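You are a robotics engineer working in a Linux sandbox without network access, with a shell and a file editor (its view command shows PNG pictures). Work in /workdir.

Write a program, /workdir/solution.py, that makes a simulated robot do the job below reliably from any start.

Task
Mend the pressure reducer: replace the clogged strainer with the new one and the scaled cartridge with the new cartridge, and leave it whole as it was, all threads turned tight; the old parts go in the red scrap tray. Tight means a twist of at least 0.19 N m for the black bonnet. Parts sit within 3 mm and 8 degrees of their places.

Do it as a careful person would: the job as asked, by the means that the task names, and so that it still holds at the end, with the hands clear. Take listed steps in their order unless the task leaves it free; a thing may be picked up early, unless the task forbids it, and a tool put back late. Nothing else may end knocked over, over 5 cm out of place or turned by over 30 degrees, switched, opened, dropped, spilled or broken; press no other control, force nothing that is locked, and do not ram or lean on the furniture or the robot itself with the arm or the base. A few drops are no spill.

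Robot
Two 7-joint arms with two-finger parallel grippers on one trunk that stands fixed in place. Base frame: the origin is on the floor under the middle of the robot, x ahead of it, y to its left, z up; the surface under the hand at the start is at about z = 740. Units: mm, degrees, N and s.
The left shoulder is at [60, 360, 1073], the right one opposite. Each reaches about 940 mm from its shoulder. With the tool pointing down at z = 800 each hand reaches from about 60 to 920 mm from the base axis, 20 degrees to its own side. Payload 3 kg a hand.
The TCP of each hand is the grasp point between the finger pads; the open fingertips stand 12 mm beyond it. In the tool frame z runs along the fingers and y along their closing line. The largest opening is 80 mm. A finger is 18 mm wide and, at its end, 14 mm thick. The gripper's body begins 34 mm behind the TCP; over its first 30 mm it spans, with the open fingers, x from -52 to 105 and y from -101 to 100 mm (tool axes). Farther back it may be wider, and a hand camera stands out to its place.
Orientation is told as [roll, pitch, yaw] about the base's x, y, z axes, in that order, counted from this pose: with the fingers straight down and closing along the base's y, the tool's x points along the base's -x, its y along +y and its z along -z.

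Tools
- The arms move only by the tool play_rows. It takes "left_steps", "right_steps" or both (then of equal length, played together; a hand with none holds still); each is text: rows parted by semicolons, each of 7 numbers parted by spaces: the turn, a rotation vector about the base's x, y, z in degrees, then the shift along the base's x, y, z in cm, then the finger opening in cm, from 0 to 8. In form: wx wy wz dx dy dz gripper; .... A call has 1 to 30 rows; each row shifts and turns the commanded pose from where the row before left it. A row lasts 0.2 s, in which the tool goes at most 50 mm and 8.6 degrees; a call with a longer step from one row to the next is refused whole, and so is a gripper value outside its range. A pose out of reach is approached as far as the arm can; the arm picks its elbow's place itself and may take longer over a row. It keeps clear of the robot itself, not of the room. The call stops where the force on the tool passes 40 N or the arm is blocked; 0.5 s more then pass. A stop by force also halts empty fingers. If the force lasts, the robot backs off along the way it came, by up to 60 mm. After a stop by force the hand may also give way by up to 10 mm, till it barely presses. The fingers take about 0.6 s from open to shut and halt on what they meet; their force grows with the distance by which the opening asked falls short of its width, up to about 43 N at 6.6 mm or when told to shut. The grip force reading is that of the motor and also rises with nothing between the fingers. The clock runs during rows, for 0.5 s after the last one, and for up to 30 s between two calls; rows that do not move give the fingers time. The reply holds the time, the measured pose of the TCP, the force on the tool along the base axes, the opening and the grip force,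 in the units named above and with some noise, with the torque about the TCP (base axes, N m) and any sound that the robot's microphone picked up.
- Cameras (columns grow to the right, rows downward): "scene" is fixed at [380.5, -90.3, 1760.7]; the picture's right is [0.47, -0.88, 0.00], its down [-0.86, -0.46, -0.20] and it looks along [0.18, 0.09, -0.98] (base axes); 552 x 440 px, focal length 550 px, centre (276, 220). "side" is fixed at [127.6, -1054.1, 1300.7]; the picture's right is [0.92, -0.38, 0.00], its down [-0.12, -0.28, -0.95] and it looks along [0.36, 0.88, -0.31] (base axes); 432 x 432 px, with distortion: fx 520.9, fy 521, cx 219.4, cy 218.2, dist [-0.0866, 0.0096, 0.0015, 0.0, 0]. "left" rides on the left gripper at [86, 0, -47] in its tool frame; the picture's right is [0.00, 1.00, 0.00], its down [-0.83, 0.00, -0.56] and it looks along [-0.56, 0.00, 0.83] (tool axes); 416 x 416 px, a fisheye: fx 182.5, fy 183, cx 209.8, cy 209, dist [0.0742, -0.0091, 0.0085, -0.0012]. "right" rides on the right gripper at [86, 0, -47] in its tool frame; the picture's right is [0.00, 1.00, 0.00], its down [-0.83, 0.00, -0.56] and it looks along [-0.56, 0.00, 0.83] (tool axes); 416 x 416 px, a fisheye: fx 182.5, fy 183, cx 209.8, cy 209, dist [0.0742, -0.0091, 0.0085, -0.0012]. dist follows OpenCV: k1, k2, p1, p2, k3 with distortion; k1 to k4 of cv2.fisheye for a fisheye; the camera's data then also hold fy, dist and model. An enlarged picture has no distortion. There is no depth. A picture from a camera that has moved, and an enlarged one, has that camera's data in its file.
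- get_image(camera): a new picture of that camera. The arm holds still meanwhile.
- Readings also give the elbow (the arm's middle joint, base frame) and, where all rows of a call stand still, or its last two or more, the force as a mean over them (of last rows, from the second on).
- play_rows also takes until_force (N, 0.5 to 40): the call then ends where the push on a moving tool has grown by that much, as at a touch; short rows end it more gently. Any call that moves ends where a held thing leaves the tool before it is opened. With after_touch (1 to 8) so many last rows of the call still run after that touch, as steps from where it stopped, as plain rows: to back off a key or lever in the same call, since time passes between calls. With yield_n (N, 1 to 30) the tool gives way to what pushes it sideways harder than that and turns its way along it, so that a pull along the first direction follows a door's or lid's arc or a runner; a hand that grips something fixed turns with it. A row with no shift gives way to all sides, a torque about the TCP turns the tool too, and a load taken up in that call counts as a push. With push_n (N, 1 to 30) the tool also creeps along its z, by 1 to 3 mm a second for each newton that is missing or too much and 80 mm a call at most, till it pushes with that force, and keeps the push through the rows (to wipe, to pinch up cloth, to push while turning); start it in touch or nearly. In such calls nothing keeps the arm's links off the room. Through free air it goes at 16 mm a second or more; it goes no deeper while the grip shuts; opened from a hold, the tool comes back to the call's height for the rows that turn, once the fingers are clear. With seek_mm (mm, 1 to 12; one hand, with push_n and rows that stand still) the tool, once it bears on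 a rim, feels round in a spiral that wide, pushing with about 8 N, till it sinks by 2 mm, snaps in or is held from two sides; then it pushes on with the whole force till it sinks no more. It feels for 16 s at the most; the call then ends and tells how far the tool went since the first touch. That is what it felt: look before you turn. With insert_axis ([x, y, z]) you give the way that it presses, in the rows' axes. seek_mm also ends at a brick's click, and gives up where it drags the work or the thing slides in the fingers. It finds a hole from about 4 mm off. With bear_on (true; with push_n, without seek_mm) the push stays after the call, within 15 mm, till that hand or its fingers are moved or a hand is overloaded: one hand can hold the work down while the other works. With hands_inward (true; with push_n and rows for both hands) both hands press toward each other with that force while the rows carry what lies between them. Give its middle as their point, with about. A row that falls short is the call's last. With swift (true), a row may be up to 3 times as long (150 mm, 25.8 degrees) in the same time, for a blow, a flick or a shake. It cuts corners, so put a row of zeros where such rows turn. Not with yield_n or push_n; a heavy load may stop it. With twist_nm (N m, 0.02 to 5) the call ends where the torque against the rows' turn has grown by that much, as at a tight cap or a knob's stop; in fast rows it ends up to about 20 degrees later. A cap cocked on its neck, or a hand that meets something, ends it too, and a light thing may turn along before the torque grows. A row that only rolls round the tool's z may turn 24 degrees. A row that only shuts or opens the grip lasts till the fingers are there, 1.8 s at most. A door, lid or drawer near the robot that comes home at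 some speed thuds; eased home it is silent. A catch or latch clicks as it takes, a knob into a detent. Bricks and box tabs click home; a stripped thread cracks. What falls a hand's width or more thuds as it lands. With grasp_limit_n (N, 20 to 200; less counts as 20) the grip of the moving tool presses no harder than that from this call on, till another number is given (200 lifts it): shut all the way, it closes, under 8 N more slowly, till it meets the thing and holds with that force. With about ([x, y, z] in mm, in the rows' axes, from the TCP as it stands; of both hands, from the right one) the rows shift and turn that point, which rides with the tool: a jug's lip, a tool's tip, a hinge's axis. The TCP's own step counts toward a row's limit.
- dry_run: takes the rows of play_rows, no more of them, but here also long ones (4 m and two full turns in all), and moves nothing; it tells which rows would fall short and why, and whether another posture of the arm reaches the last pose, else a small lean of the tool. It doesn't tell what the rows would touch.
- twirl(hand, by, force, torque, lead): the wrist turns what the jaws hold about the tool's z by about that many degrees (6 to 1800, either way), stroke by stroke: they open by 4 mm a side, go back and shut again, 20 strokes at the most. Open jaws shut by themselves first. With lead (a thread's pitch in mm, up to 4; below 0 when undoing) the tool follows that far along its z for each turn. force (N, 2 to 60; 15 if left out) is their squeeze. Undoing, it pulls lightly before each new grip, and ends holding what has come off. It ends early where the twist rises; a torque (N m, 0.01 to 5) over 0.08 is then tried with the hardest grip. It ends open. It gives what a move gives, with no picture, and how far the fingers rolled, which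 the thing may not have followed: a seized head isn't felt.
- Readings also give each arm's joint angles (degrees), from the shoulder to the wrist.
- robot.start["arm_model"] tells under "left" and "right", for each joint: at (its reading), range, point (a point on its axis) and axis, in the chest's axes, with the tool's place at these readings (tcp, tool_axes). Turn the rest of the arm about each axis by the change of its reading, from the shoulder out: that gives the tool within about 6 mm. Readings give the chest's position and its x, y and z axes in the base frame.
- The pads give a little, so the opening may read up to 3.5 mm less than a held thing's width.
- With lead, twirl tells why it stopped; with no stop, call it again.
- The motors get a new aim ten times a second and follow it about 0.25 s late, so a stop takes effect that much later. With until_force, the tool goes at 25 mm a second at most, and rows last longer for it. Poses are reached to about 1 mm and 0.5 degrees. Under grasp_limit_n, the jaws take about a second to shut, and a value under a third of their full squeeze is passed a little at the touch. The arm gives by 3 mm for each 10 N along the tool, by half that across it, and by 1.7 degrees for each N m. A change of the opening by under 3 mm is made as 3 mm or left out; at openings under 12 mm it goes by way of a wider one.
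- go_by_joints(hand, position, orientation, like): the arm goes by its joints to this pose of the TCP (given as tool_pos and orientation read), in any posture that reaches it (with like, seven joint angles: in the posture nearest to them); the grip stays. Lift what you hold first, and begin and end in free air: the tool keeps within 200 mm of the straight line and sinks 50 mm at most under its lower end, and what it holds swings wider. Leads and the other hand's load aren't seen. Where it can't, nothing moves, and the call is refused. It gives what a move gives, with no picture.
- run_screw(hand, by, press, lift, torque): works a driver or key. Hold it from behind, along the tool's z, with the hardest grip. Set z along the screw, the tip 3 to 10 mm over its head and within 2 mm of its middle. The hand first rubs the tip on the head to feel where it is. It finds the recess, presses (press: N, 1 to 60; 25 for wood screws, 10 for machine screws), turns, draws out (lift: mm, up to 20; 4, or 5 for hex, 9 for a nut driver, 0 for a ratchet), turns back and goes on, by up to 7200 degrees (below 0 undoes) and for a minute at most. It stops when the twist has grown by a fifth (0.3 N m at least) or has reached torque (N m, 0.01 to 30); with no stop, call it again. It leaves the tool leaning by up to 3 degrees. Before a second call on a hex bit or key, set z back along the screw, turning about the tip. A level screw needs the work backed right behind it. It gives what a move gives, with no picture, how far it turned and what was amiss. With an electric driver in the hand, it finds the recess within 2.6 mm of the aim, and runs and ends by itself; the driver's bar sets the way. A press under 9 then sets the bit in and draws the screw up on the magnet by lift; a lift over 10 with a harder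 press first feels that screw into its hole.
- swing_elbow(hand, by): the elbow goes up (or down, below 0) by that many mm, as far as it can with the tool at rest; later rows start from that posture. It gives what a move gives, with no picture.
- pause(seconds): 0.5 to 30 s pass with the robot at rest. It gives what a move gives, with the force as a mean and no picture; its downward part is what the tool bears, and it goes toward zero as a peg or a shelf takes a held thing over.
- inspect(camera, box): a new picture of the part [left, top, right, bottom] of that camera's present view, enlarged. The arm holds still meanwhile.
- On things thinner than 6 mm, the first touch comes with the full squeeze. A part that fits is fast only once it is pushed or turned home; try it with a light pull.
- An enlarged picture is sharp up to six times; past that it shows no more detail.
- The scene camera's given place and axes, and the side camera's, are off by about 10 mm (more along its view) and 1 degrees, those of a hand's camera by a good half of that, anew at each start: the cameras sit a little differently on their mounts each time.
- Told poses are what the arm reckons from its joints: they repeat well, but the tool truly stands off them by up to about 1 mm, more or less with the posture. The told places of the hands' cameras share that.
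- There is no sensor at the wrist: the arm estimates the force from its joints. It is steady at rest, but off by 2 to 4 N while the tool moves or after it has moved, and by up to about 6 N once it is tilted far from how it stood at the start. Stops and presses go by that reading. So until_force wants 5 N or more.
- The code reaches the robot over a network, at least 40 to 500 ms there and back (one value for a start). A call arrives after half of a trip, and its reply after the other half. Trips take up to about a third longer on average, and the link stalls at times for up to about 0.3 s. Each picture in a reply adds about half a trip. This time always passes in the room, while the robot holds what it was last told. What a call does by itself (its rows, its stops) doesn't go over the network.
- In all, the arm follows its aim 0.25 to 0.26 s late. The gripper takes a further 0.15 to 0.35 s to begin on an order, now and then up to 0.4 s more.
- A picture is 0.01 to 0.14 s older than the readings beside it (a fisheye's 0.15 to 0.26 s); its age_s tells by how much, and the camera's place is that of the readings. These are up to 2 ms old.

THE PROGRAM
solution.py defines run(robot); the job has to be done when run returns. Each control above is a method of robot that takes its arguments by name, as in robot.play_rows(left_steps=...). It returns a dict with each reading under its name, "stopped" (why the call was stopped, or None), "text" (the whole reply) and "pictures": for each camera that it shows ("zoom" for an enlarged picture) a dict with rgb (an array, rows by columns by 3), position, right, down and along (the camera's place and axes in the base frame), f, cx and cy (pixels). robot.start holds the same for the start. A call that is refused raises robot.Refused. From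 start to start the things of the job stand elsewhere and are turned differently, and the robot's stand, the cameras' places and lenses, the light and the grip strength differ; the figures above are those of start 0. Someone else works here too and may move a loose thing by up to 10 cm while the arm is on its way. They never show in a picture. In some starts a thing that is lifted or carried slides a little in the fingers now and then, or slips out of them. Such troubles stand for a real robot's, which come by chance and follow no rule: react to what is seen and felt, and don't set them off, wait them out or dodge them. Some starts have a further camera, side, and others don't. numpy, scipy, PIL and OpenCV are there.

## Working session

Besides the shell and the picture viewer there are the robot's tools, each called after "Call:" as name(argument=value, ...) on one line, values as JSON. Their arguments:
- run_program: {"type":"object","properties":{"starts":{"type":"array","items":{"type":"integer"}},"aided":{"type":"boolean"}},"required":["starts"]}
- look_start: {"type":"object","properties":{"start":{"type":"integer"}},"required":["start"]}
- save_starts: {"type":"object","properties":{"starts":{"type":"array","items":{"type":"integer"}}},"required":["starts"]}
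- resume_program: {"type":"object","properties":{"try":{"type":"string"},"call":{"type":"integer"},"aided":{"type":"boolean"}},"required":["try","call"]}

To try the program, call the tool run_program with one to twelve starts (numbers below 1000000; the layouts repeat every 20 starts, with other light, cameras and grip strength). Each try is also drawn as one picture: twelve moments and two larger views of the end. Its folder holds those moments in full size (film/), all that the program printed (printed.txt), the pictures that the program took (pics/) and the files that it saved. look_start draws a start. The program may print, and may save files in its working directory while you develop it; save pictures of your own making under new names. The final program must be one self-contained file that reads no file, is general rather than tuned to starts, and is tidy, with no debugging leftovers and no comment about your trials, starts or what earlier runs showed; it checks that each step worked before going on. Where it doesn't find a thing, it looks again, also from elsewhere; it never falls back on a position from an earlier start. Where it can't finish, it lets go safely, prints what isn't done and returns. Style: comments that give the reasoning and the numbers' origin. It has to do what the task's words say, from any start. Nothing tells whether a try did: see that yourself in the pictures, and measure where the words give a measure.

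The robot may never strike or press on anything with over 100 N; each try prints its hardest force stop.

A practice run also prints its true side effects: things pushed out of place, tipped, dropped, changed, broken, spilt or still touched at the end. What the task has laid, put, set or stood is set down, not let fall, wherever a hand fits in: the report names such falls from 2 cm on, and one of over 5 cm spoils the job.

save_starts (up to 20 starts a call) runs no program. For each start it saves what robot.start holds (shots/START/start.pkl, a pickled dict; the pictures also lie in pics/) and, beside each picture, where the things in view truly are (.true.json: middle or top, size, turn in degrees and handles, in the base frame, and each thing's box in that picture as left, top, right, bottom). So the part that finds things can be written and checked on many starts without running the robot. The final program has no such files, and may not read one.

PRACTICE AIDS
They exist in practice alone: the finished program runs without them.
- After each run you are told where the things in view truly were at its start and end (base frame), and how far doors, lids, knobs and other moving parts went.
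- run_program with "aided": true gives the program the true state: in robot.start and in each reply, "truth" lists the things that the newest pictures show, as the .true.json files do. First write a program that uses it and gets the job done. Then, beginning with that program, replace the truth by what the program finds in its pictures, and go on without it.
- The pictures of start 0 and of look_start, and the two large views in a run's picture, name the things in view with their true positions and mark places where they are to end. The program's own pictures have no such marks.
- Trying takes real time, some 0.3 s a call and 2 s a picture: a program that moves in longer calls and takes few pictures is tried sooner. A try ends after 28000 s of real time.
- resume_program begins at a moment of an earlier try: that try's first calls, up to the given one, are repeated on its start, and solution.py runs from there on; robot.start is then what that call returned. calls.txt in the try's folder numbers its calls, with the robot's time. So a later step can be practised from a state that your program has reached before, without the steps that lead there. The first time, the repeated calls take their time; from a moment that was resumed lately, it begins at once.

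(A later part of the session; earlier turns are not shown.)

View /workdir/dev/m1.png

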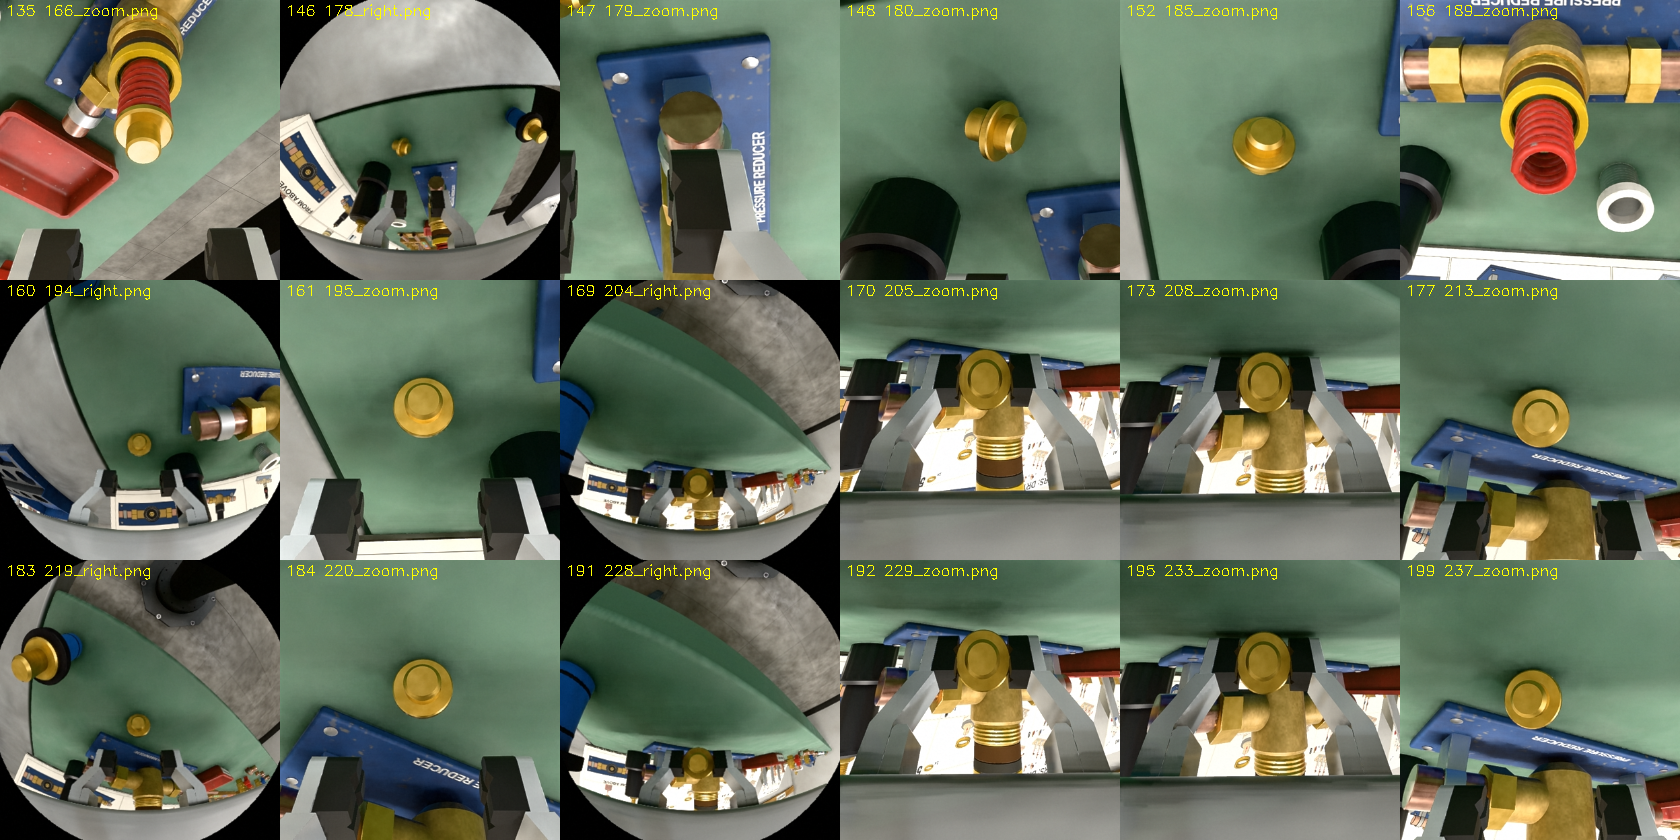

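View /workdir/dev/m2.png

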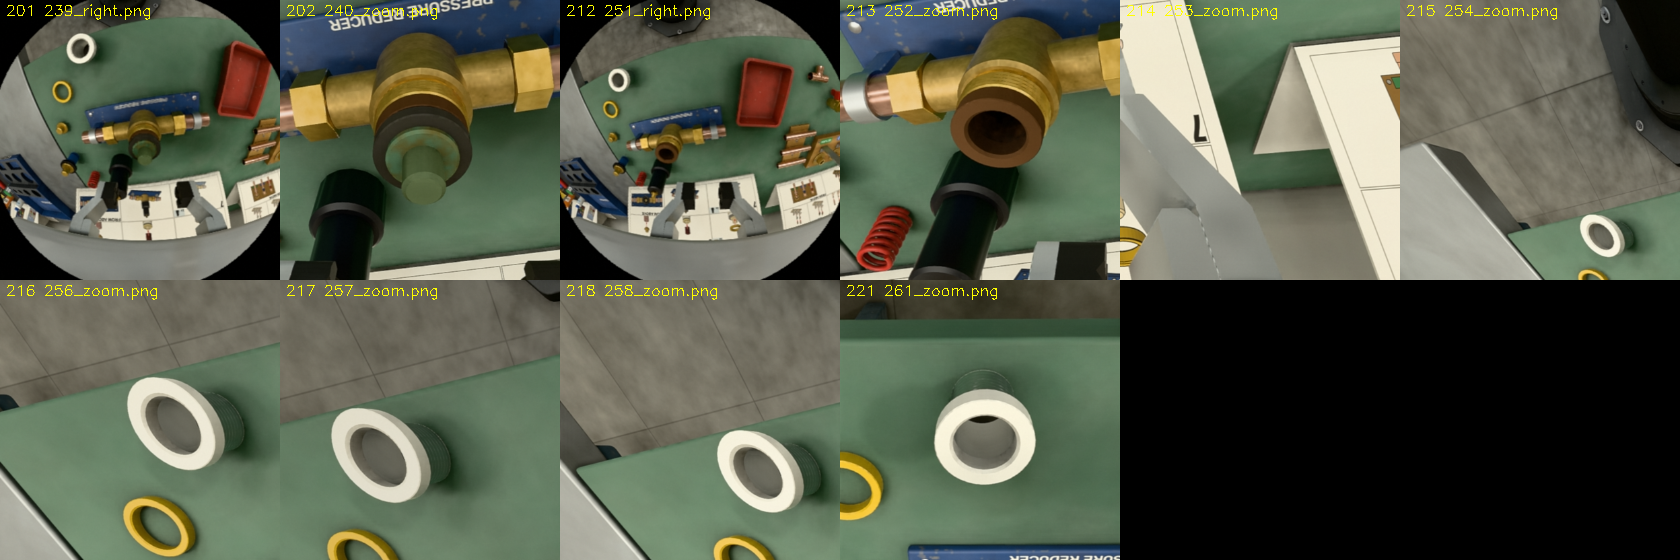

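```bash
cd /workdir; ls; ls dev dev/src; wc -l dev/src/*.py solution.py; ls -d 042* runs/042* 2>/dev/null
```

```text
__pycache__
dev
mont.py
pics
runs
shots
solution.py
start0
dev:
a1.py
ab.png
ab.py
b1.py
b2.py
b3.py
ba.py
ba2.py
build.sh
c1.py
c2.py
c3.py
clean_031.py
clean_034.py
clean_036.py
clean_042.py
col.py
colours.pkl
data.py
e1.py
e10.py
e2.py
e3.py
e4.py
e5.py
e6.py
e7.py
e8.py
e9.py
ed.py
g1.py
g2.py
g3.py
g4.py
hough.py
idn.py
lib0.py
m.png
m1.png
m2.png
m203.png
m231.png
maps.py
mb.png
models.py
mont.py
mounts.pkl
moves.py
out.pkl
p1_old.py
p1_v2.py
p1_v3.py
p1_v4.py
p1_v5.py
p1_v6.py
p2_old.py
p2_v2.py
p2_v3.py
p2_v4.py
p2_v5.py
p2_v6.py
p2_v7.py
s1.py
s2.py
s3.py
s4.py
s5.py
s6.py
s7.py
s8.py
sh2.py
show.py
sight.pkl
sol.py
springs.pkl
src
summ.py
t1.py
t10.py
t2.py
t3.py
t4.py
t5.py
t6.py
t7.py
t8.py
t9.py
vis.py

dev/src:
dbg.py
p1.py
p2.py
x1.py
x2.py
x3.py
x4.py
x5.py
   104 dev/src/dbg.py
   631 dev/src/p1.py
  1040 dev/src/p2.py
    36 dev/src/x1.py
    40 dev/src/x2.py
    24 dev/src/x3.py
    34 dev/src/x4.py
    34 dev/src/x5.py
  1671 solution.py
  3614 total
runs/042_start1251
runs/042_start2360
runs/042_start2361
runs/042_start2362
runs/042_start2363
runs/042_start2364
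runs/042_start2365
runs/042_start2366
runs/042_start2367
runs/042_start2368
runs/042_start2369
```

```bash
cd /workdir; cat dev/src/p2.py | sed -n 1,520p
```

```text
# ------------------------------------------------------------------------------------------- room

def block(low, high, step):
    """Points on the faces of a box."""
    points = lattice(*(np.linspace(a, b, math.ceil((b - a) / step) + 1) for a, b in zip(low, high)))
    return points[np.any((points == low) | (points == high), axis=1)]


# The gripper's body, its plug, the camera's stalk, the wrist and the last links, in tool axes. The
# task gives the first 30 mm; the rest was measured in the side camera. All reach 4 mm too far forward.
GRIPPER = np.vstack([block((-22, -101, -110), (22, 101, -30), 12), block((-52, -18, -85), (-22, 18, -36), 12),
                     block((22, -18, -100), (115, 18, -36), 12), block((-50, -85, -170), (50, 85, -101), 20),
                     *(Solid.circle(r, z, 20) for r, z in ((75, -166), (95, -166), (115, -166), (115, -200),
                                                           (115, -245), (115, -290)))])


def hand_shape(opening):
    """Points of the hand, with fingertips 1 mm longer than they are."""
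    finger = np.vstack([block((-9, 0, -2), (9, 14, 13), 7), block((-9, 6, -30), (9, 26, -12), 9)]) + [0, opening / 2, 0]
    return np.vstack([GRIPPER, finger, finger * [1, -1, 1]])


class Room:
    """A map of how high things stand, as it is and with everything grown sideways by 1 to 5 cells."""

    CELL = 4

    def __init__(self, corner, heights):
        self.corner = corner
        self.grown = np.dstack([cv2.dilate(heights, disc(cells)) for cells in range(6)]) + corner[2]

    @classmethod
    def cells(cls, points, corner, shape):
        places = (points - corner) / cls.CELL + 0.5
        return tuple(np.clip(places[..., k], 0, shape[k] - 1).astype(int) for k in (0, 1))

    def rise(self, points):
        """How far the points have to rise to clear each of the maps."""
        return (self.grown[self.cells(points, self.corner, self.grown.shape)] - points[:, 2:]).max(0)

    def clearance(self, points):
        """How far they could stray sideways, up to 20 mm. Below zero they touch something."""
        return self.CELL * (np.sum(self.rise(points) <= 0) - 1)


class Bench:
    """The bench round the valve. Whatever hides the green mat in all the views counts as in the way."""

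    def __init__(self, centre, views):
        self.centre, self.tray = centre, None
        reach = np.arange(-400, 401, Room.CELL)
        self.ground = (centre + lattice(reach, reach, [0])).reshape(len(reach), len(reach), 3)
        green = np.zeros(self.ground.shape[:2], bool)
        for view in views:
            # Within 50 degrees of straight down the camera has none of the hand in view.
            steep = np.linalg.norm((self.ground - view.eye)[..., :2], axis=-1) < 1.2 * (view.eye - centre)[2]
            green |= steep & (sample(view.colour('green'), view.project(self.ground)) > 0.5)
        labels, _ = ndimage.label(ndimage.binary_opening(ndimage.binary_closing(green), disc(2)))
        bare = labels == np.argmax(np.bincount(labels[labels > 0], minlength=2))
        # A strip of mat is over 120 mm deep, and only the leaflet hides its far side over more than 140 mm.
        columns = np.flatnonzero(bare.sum(0) * Room.CELL > 120)
        if len(columns) < 50:
            raise GiveUp('the mat is nowhere to be seen')
        x = self.ground[..., 0]
        far = ndimage.grey_closing(ndimage.grey_opening(np.where(bare, x, -np.inf).max(0)[columns], 15), 35)
        self.behind = x - np.interp(np.arange(len(reach)), columns, far)   # behind the leaflet's foot
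        self.edge = np.median(np.where(bare, x, np.inf).min(0)[columns])   # the bench's front
        self.top = (x >= self.edge) & (self.behind < 0)
        self.mat = self.top & (np.arange(len(reach)) >= columns[0]) & (np.arange(len(reach)) <= columns[-1])
        self.clutter = self.mat & ~bare
        blue = self.ground[sample(views[-1].colour('blue'), views[-1].project(self.ground + UP * BASE_HEIGHT)) > 0.5]
        # The pipes run the way in which the outline of their base plate takes in the most blue.
        self.pipe_heading = np.argmax([within(blue, centre, way, BASE_HALF + 3).clip(0, 6).sum() for way in range(180)])
        self.clutter &= within(self.ground, centre, self.pipe_heading, BASE_HALF) < -10

    @property
    def level(self):
        return self.centre[2]

    def cell(self, points):
        return Room.cells(points, self.ground[0, 0], self.ground.shape)

    def explain(self, body):
        """A part that has been found explains the patch where it and its shadow hide the mat."""
        self.clutter &= np.linalg.norm((self.ground - body.centre)[..., :2], axis=-1) > body.solid.radius + 12

    def room(self, bodies, clutter=40.0):
        """The other job's fittings are up to 40 mm high. The leaflet is 265, and leans back by 0.45 mm a mm."""
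        heights = np.maximum(clutter * self.clutter, np.clip(self.behind / 0.45, 0, 280))
        heights[within(self.ground, self.centre, self.pipe_heading, BASE_HALF) > -2] = BASE_HEIGHT
        if self.tray:
            inside = within(self.ground, *self.tray, TRAY_HALF)
            heights[inside > -1] = TRAY_HEIGHT
            heights[inside > 8] = TRAY_FLOOR
        for body in bodies:
            skin = body.skin(5)
            np.maximum.at(heights, self.cell(skin), skin[:, 2] - self.level)
        return Room(self.ground[0, 0], heights.astype(np.float32))

    def spots(self, arms):
        """Places on the mat, 16 mm apart and handy for those arms, each with a cost. Ahead and to the
        right of the valve, what slips is least likely to roll off the bench or out of reach."""
        inland = ndimage.distance_transform_edt(self.mat)[::4, ::4] * Room.CELL
        best = self.centre + [100, -70, 0]
        return [(spot, 0.04 * math.dist(spot, best)) for spot in self.ground[::4, ::4][inland > 45]
                if 60 < math.dist(spot, self.centre) < 260 and all(arm.handy(spot) for arm in arms)]

    def tray_ends(self):
        """Two places 48 mm apart: the 38 mm parts then clear each other and the walls by 8 mm or more."""
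        centre, heading = self.tray
        ends = [centre + UP * TRAY_FLOOR + way * direction(90, heading) for way in (24, -24)]
        return sorted(ends, key=lambda end: -math.dist(end, self.centre))


# A pose of the hand. Its cost is weighed against the worth of its clearance, which is 7 for the
# first 4 mm, 12 for 12 mm and 15 at the most.
Pose = namedtuple('Pose', 'pos angles cost')
AMPLE = 11   # the merit of a plain grasp with 12 mm of clearance


def ranked(poses, room, shape):
    """Yields (merit, pose) for the poses in which the shape touches nothing, the best first.
    A pose is only tried against the map once it could be the best."""
    queue = sorted((pose.cost - 15, index, False, pose) for index, pose in enumerate(poses))
    while queue:
        rank, index, tried, pose = heapq.heappop(queue)
        if tried:
            yield -rank, pose
        elif (clearance := room.clearance(pose.pos + shape @ attitude(pose.angles).T)) >= 0:
            heapq.heappush(queue, (pose.cost - 15 * math.sqrt(clearance / 20), index, True, pose))


YAWS = np.arange(-55, 186, 15)    # the right wrist turns that far at any place on the mat; the left mirrors it
PAD = 3                           # the middle of the 18 mm square pads, along the tool's z
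SWEEP = 200                       # a leaning hand takes up this much room beside its part
SPARE = 6                         # the open fingers pass a part by this much on each side


def opening_for(name):
    return 2 * (PARTS[name].solid.radius + SPARE)


def fingers_for(name):
    """The hand, opened for that part."""
    return hand_shape(opening_for(name))


def lean_of(axis):
    """The pitch of the hand at which an axis, given in tool axes, points straight up."""
    return math.degrees(math.atan2(axis[0], -axis[2]))


def grasps(name, body, mirror=1):
    """Poses in which the fingers straddle the part.

    An upright part is held above its hold, so that it can be fitted; the hand leans only for room.
    One that lies is taken by its waist, with the hand leaning as far towards its top as it can: the
    bench leaves the gripper's body about 50 degrees on the plug's side and 30 on the camera's.
    """
    part, yaws = PARTS[name], mirror * YAWS
    if 12 <= body.tilt < 168:
        heading = math.degrees(math.atan2(body.axis[1], body.axis[0]))
        yaws = [yaw for yaw in heading + np.arange(-360, 361, 180) if -105 < mirror * yaw < 235]
    poses, rolls = [], (0, -10, 10) if 45 < body.tilt < 135 else (0,)
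    for angles in itertools.product(rolls, (0, -15, -28, 15, 30, 40, 45, 50), yaws):
        rot = attitude(angles)
        lean = abs(lean_of(body.axis @ rot))
        if name in REVERSIBLE:
            lean = min(lean, 180 - lean)
        if body.upright:
            along = part.hold + 9 * (abs(body.axis @ rot[:, 0]) + abs(body.axis @ rot[:, 2]))
        else:
            along = part.waist if body.tilt < 150 else part.solid.height - part.waist
        # Drawn back a little, the fingertips may clear what they would otherwise touch.
        for back in (0, 1.5) if body.upright else (0, 1.5, 3, 4.5, 6):
            pos = body.foot + body.axis * along - rot[:, 2] * (PAD + back)
            poses.append(Pose(pos, np.array(angles), 0.6 * abs(angles[0]) + 0.1 * abs(angles[1]) + 0.3 * lean + back))
    return poses


def shoves(name, body, room, whole, edge, mirror=1):
    """Yields (pose, shift, whether to press) by which the shut fingers move a part to where it can be
    grasped. They push it from behind or, if they don't fit there, draw it along under their tips.
    room is without the part and whole with it. It may roll on by 100 mm, but not to x = edge."""
    skin, shape, fingers, shifts = body.skin(23), hand_shape(0), fingers_for(name), []
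    allowed = max(room.rise(skin)[0], 0) + 3   # the map knows no overhangs, so it may start out under a pipe
    for way in (direction(90, heading) for heading in range(0, 360, 15)):
        for length in range(20, 141, 20):
            if room.rise(skin + length * way)[0] > allowed or body.centre[0] + (length + 100) * way[0] < edge:
                break
            moved = body.carried(np.eye(3), (length - 15) * way)   # it may lag or veer by that much
            if best := next(ranked(grasps(name, moved, mirror), room, fingers), None):
                shifts.append((0.3 * length - best[0], length * way))
                break
    for press, (_, shift) in itertools.product((False, True), sorted(shifts, key=lambda entry: entry[0])):
        way = unit(shift)
        if press:
            tips = [skin[np.argmax(skin @ (UP + forward * way))] - UP for forward in (0.1, 0.5)]
        else:
            behind = body.centre + way * (((skin - body.centre) @ way).min() - 20)
            tips = [np.array([*behind[:2], z]) for z in np.arange(skin[:, 2].min() + 3, body.centre[2] + 2, 5)]
        poses = [Pose(tip - 12 * attitude(angles)[:, 2], np.array(angles), 0.1 * abs(angles[1]) + index)
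                 for index, tip in enumerate(tips) for angles in itertools.product((0,), (0, -20, 20), mirror * YAWS)]
        for _, pose in ranked(poses, room if press else whole, shape):
            points = pose.pos + shape @ attitude(pose.angles).T
            if all(room.clearance(points + share * (shift + 10 * way)) >= 0 for share in np.linspace(0, 1, 20)):
                yield pose, shift + 10 * way, press


# -------------------------------------------------------------------------------------------- arm

class Arm:
    """Moves one hand in straight lines to a place and a [roll, pitch, yaw]."""

    def __init__(self, robot, side):
        self.robot, self.side, self.opening = robot, side, 80
        self.mirror = 1 if side == 'right' else -1
        self.rest = np.array([400, -480 * self.mirror, NOMINAL_BENCH + 410])   # out of the other's way
        self.mount, self.mat, self.last_wide = np.zeros(6), None, None         # of its camera
        self.read(robot.start)
        self.aim, self.aim_angles, self.first_joints = self.pos, self.angles, self.joints

    def read(self, reply):
        names = 'tool_pos', 'orientation', 'finger_gap', 'torque', 'joint angles'
        self.pos, self.angles, self.gap, self.torque, self.joints = (
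            np.array(reply[f'{self.side}_{name}'], float) for name in names)
        lowest = self.mirror * YAWS.mean() - 180
        self.angles[2] = (self.angles[2] - lowest) % 360 + lowest
        self.rot = attitude(self.angles)

    def offset(self, point):
        """The level way from the shoulder to the point."""
        return point[:2] - [60, -360 * self.mirror]

    def handy(self, point):
        """Pointing down, the hand gets 805 mm from the shoulder at the bench, and less higher up."""
        return np.linalg.norm(self.offset(point)) < 765

    def reckon(self, share):
        """The commanded pose is never told. After a stop it is taken from the measured one, and in
        free air it is drawn halfway there, so that no error stays."""
        self.aim = self.aim + share * (self.pos - self.aim)
        self.aim_angles = self.aim_angles + share * (self.angles - self.aim_angles)

    def rows(self, pos, angles, step, swing):
        """Rows from the commanded pose on. The robot reads two decimals, so each row makes up for
        the rounding before it. A still row at the end lets the arm settle."""
        count = math.ceil(max(math.dist(pos, self.aim) / step, math.dist(angles, self.aim_angles) / swing, 1))
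        rows, at, rot = [], self.aim, attitude(self.aim_angles)
        for pose in np.linspace([*self.aim, *self.aim_angles], [*pos, *angles], count + 1)[1:]:
            spin = Rotation.from_matrix(attitude(pose[3:]) @ rot.T).as_rotvec(degrees=True).round(2)
            shift = ((pose[:3] - at) / 10).round(2)
            at, rot = at + 10 * shift, turn(spin) @ rot
            rows.append([*spin, *shift])
        return rows + [[0] * 6]

    def steps(self, rows):
        text = '; '.join(' '.join(f'{value:.2f}' for value in (*row, self.opening / 10)) for row in rows)
        return {f'{self.side}_steps': text}

    def play(self, rows, **options):
        """Gives whether the rows ended at a touch that was asked for."""
        for first in range(0, len(rows), 30):
            reply = self.robot.play_rows(**self.steps(rows[first:first + 30]), **options)
            self.read(reply)
            if reply['stopped'] or 'push_n' in options:
                self.reckon(1)
                if 'push_n' in options or 'was asked' in reply['stopped']:
                    return True
                raise Trouble(reply['stopped'].split(';')[0])
        return False

    def go(self, pos=None, angles=None, step=20, swing=8, **options):
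        pos = self.aim if pos is None else np.array(pos, float)
        angles = self.aim_angles if angles is None else np.array(angles, float)
        if self.play(self.rows(pos, angles, step, swing), **options):
            return True
        self.aim, self.aim_angles = pos, angles
        if np.linalg.norm(self.pos - pos) > 8:
            self.reckon(1)
            raise OutOfReach('the arm fell short')
        return False

    def rise(self, height, step=20):
        """Straight up to that height, or as far as the arm gets."""
        if height > self.aim[2] + 1:
            with contextlib.suppress(OutOfReach):
                self.go([*self.aim[:2], height], step=step)

    def unwind(self):
        """Leaning far outward can flip the wrist over (joint 5), and straight moves don't undo that."""
        if abs(self.joints[4]) > 90:
            self.rise(self.rest[2] - 80)
            with contextlib.suppress(self.robot.Refused):
                self.read(self.robot.go_by_joints(hand=self.side, position=self.rest.tolist(), orientation=[0, 0, 0],
                                                  like=self.first_joints.tolist()))
                self.reckon(1)

    def reaches(self, pos, angles, height):
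        """Whether the arm gets to that height over the pose, and down to it."""
        over = max(height - pos[2], 0)
        rows = self.rows(pos + over * UP, np.array(angles, float), 100, 30) + [[0, 0, 0, 0, 0, -over / 10]]
        return 'every row is in reach' in self.robot.dry_run(**self.steps(rows))['text']

    def grip(self, opening, **options):
        self.opening = opening
        self.play([[0] * 6], **options)


# ---------------------------------------------------------------------------------------- looking

SURE = 0.35   # a true fit scores over 0.45, and one that has missed its part under 0.25
# From the valve: over it, where the camera has the whole mat in view, and then round about.
VANTAGES = [(86, 0, 300), (0, 0, 300), (60, 150, 300), (60, -150, 300), (110, -260, 320), (-30, -130, 280)]


class Scene:
    """Knows where everything is, keeps that up to date by looking, and moves the hand through it."""

    def __init__(self, robot):
        self.robot, self.left, self.right = robot, Arm(robot, 'left'), Arm(robot, 'right')
        self.arm, self.bench = self.right, None
        self.things = {}       # the bodies whose place is known, but for the held one
        self.lost = {}         # parts that have to be found, each as it was last seen
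        self.fallen = None     # the one of them that slipped out of the fingers
        self.doubted = set()   # parts that have been looked for during the present step
        self.held, self.in_hand, self.width = None, None, 0   # its name, body in tool axes and width at the pads

    def carried(self):
        return self.in_hand.carried(self.arm.rot, self.arm.pos)

    def others(self, name):
        """All that may hide the named thing."""
        bodies = [body for other, body in self.things.items() if other != name]
        if self.held not in (None, name):
            bodies.append(self.carried())
        return bodies + [self.bench.tray] if self.bench.tray and name != 'tray' else bodies

    def seated(self, name, raised=0):
        return Body(PARTS[name].solid, self.bench.centre + UP * (PARTS[name].seat + raised))

    def in_valve(self, body, reach=15):
        return np.linalg.norm((body.centre - self.bench.centre)[:2]) < reach and body.centre[2] > self.bench.level + 45

    def in_tray(self, body):
        tray = self.bench.tray
        return tray is not None and within(body.centre, *tray, TRAY_HALF) > 8 and body.centre[2] < tray.centre[2] + 60

    def loose(self):
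        return {name: body for name, body in self.things.items() if name in PARTS and not self.in_valve(body)}

    def gripping(self):
        """Whether the shut fingers stand at the part's width. The pads give by up to 3.5 mm."""
        return abs(self.arm.gap - self.width + 1.5) < 3.5

    def shape(self, opening):
        """The hand with what it holds, in tool axes."""
        hand = hand_shape(opening)
        return np.vstack([hand, self.in_hand.skin(61)]) if self.held else hand

    def room(self):
        return self.bench.room([*self.things.values(), *self.lost.values()])

    def free_height(self):
        """The empty hand passes over the tallest part, wherever on the mat someone may have put that."""
        return 0 if self.held else self.bench.level + BONNET.height + 25

    def travel(self, pos, angles):
        """Up, across and down, clearing all by 8 mm but no higher: what slips then falls the least."""
        arm, room = self.arm, self.room()
        # The fingers may open or close on the way.
        shape = np.vstack([self.shape(opening) for opening in np.linspace(arm.gap, arm.opening, 4)])
        start, end = np.array([*arm.aim[:2], 0, *arm.aim_angles]), np.array([*pos[:2], 0, *angles])
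        path = np.linspace(start, end, int(np.linalg.norm(end - start) / 4) + 2)
        height = max(self.free_height(), *(room.rise(pose[:3] + shape @ attitude(pose[3:]).T)[3] + 8 for pose in path))
        step = 12 if self.held else 30
        arm.rise(height, step)
        arm.go([*pos[:2], max(height, pos[2])], angles, step)
        arm.reckon(0.5)
        if height > pos[2] and arm.go(pos, angles, step, until_force=12):
            raise Trouble('the hand met something on the way down')
        if self.held and not self.gripping():
            raise Trouble('it slipped out')

    def take_arm_for(self, point):
        """The right arm does the job. The left one only fetches what has got out of its reach."""
        arm = self.left if point[1] > 0 and not self.right.handy(point) else self.right
        if arm is not self.arm and not self.held:
            self.travel(self.arm.rest, [0, 0, 0])
            self.arm = arm

    def view(self, picture):
        arm = self.arm
        return View(picture, arm.mount, Hand(arm.pos, arm.rot, arm.gap), arm.mat)

    def wide(self):
        arm = self.arm
        picture = self.robot.get_image(camera=arm.side)['pictures'][arm.side]
        if self.bench is None:
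            arm.mat = mat_colour(picture)
        arm.last_wide = self.view(picture)
        return arm.last_wide

    def zoom(self, body):
        """An enlarged view, 110 mm wide or more: finer detail than that isn't in the outlines."""
        arm, old = self.arm, self.arm.last_wide   # the camera rides on the hand, so an older view can aim it
        centre = old.hand.pos + (body.centre - arm.pos) @ arm.rot @ old.hand.rot.T
        size, half = old.rgb.shape[0], max(55, body.solid.height / 2 + 20)
        side = int(np.clip(2 * old.picture['f'] * math.atan(half / math.dist(centre, old.eye)), size / 6, size * 0.6))
        left, top = (int(at) for at in np.clip(old.project(centre) - side / 2, 0, size - side))
        reply = self.robot.inspect(camera=arm.side, box=[left, top, left + side, top + side])
        return self.view(reply['pictures']['zoom'])

    def look_from(self, pos, angles):
        """Takes the hand there, or higher if something is in the way. False if that is out of reach."""
        shape = self.shape(self.arm.opening) @ attitude(angles).T
        pos = pos + UP * max(0, self.room().rise(pos + shape)[-1] + 15, self.free_height() - pos[2])
        if reached := self.arm.reaches(pos, angles, 0):
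            self.travel(pos, angles)
        return reached

    def views(self, near):
        """Wide views: from where the hand is, from over that point, and from one vantage after another."""
        yield self.wide()
        for pos in (np.array([near[0] + 40, near[1], self.bench.level + 190]), *(self.bench.centre + VANTAGES)):
            self.take_arm_for(pos)
            if self.look_from(pos, [0, 0, 0]):
                yield self.wide()

    def measure(self, name, span=(8, 8, 4), tilt=3):
        """Corrects the place of a thing from a close look. False if it doesn't show there."""
        guess = self.things[name]
        if guess.upright:
            guess = Body.about(guess.solid, guess.centre, UP)
        body, score = fit(self.zoom(guess), guess, self.others(name), np.diag(span), tilt)
        if score > SURE:
            self.things[name] = body
        return score > SURE

    def measure_held(self):
        """Corrects how the part sits in the fingers. It can slide along the pads, but not across them."""
        guess, arm = self.carried(), self.arm
        view = self.zoom(guess)
        for span, tilt in (((7, 2, 8), 3), ((12, 2, 14), 10)):
            body, score = fit(view, guess, self.others(self.held), arm.rot @ np.diag(span), tilt)
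            if score > SURE:
                self.in_hand = body.carried(arm.rot.T, -arm.pos @ arm.rot)
                break
        return self.carried()

    def lose(self, name):
        self.lost[name] = self.things.pop(name)

    def glance(self):
        """Before the hand goes down: someone may have moved a loose part that stands near."""
        view = self.wide()
        for name, body in self.loose().items():
            if name in self.doubted or self.in_tray(body) or np.linalg.norm((body.centre - self.arm.pos)[:2]) > 160:
                continue
            likeness = view.likeness(body, self.others(name))
            if likeness is not None and likeness < 0.2 and not self.measure(name):
                self.doubted.add(name)
                self.lose(name)
                raise Trouble(f'the {name} may have been moved')

    def possible(self, name, body):
        """What stands in the valve shows many rims that could pass for a part, but none gets below its seat."""
        return not self.in_valve(body, 25) or body.skin(23)[:, 2].min() > self.seated(name).foot[2] - 5

    def confirm(self, name, body):
        """From far off, a corner of the leaflet or a fitting can look like a part. So it is looked at
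        from close by: from other sides if something is in front, and leaning back if it is far out."""
        self.lost[name] = body
        self.take_arm_for(body.centre)
        arm = self.arm
        bearing = math.degrees(math.atan2(*arm.offset(body.centre)[::-1]))
        for angles in ([0, 0, 0], [0, -30, bearing], [0, 0, 90 * arm.mirror], [0, 0, 180 * arm.mirror]):
            if self.look_from(body.centre - 100 * attitude(angles)[:, 2], angles):
                seen, score = identify(self.zoom(body), body, self.others(name))
                if score > SURE + 0.1 and self.possible(name, seen):
                    self.things[name] = seen.reversed() if name in REVERSIBLE and seen.tilt > 90 else seen
                    del self.lost[name]
                    return True
        return False

    def recheck(self, name):
        """Looks whether the part is still where it was left. If not, it counts as lost."""
        body = self.things.pop(name)
        self.confirm(name, body)

    def find(self, name, region):
        """Looks for a lost part where it was, back in its seat, and wherever it could rest in that region."""
        part, bench, last = PARTS[name], self.bench, self.lost[name]
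        ground = bench.ground.copy()
        ground[..., 2] = bench.room([], clutter=0).grown[..., 0]
        ground = ground[region & (ground[..., 2] < bench.level + 10)]
        for body in self.loose().values():
            ground = ground[np.linalg.norm((ground - body.centre)[:, :2], axis=1) > body.solid.radius]
        if part.key == 'red':   # a corner of the tray would pass for it
            ground = ground[within(ground, *bench.tray, TRAY_HALF) < -8]
        refuted = []
        for view in self.views(last.centre):
            others, found = self.others(name), []
            for guess in (last, self.seated(name, 4), *suggestions(view, part, ground, [UP], 1),
                          *suggestions(view, part, ground, FEW_AXES, 4)):
                fresh = all(math.dist(guess.centre, body.centre) > 8 for body, _ in found + refuted)
                if fresh and (view.likeness(guess, others) or 0) > 0.1:
                    found.append(identify(self.zoom(guess), guess, others))
                    if found[-1][1] > SURE + 0.2:
                        break
            # A doubtful one is only followed up if it is the best in this view.
            for rank, (body, score) in enumerate(sorted(found, key=lambda result: -result[1])):
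                fresh = all(math.dist(body.centre, other.centre) > 8 for other, _ in refuted)
                placed = region[bench.cell(body.centre)] and self.possible(name, body)
                if fresh and placed and score > SURE - 0.1 * (rank == 0):
                    if self.confirm(name, body):
                        return True
                    self.lost[name] = last
```

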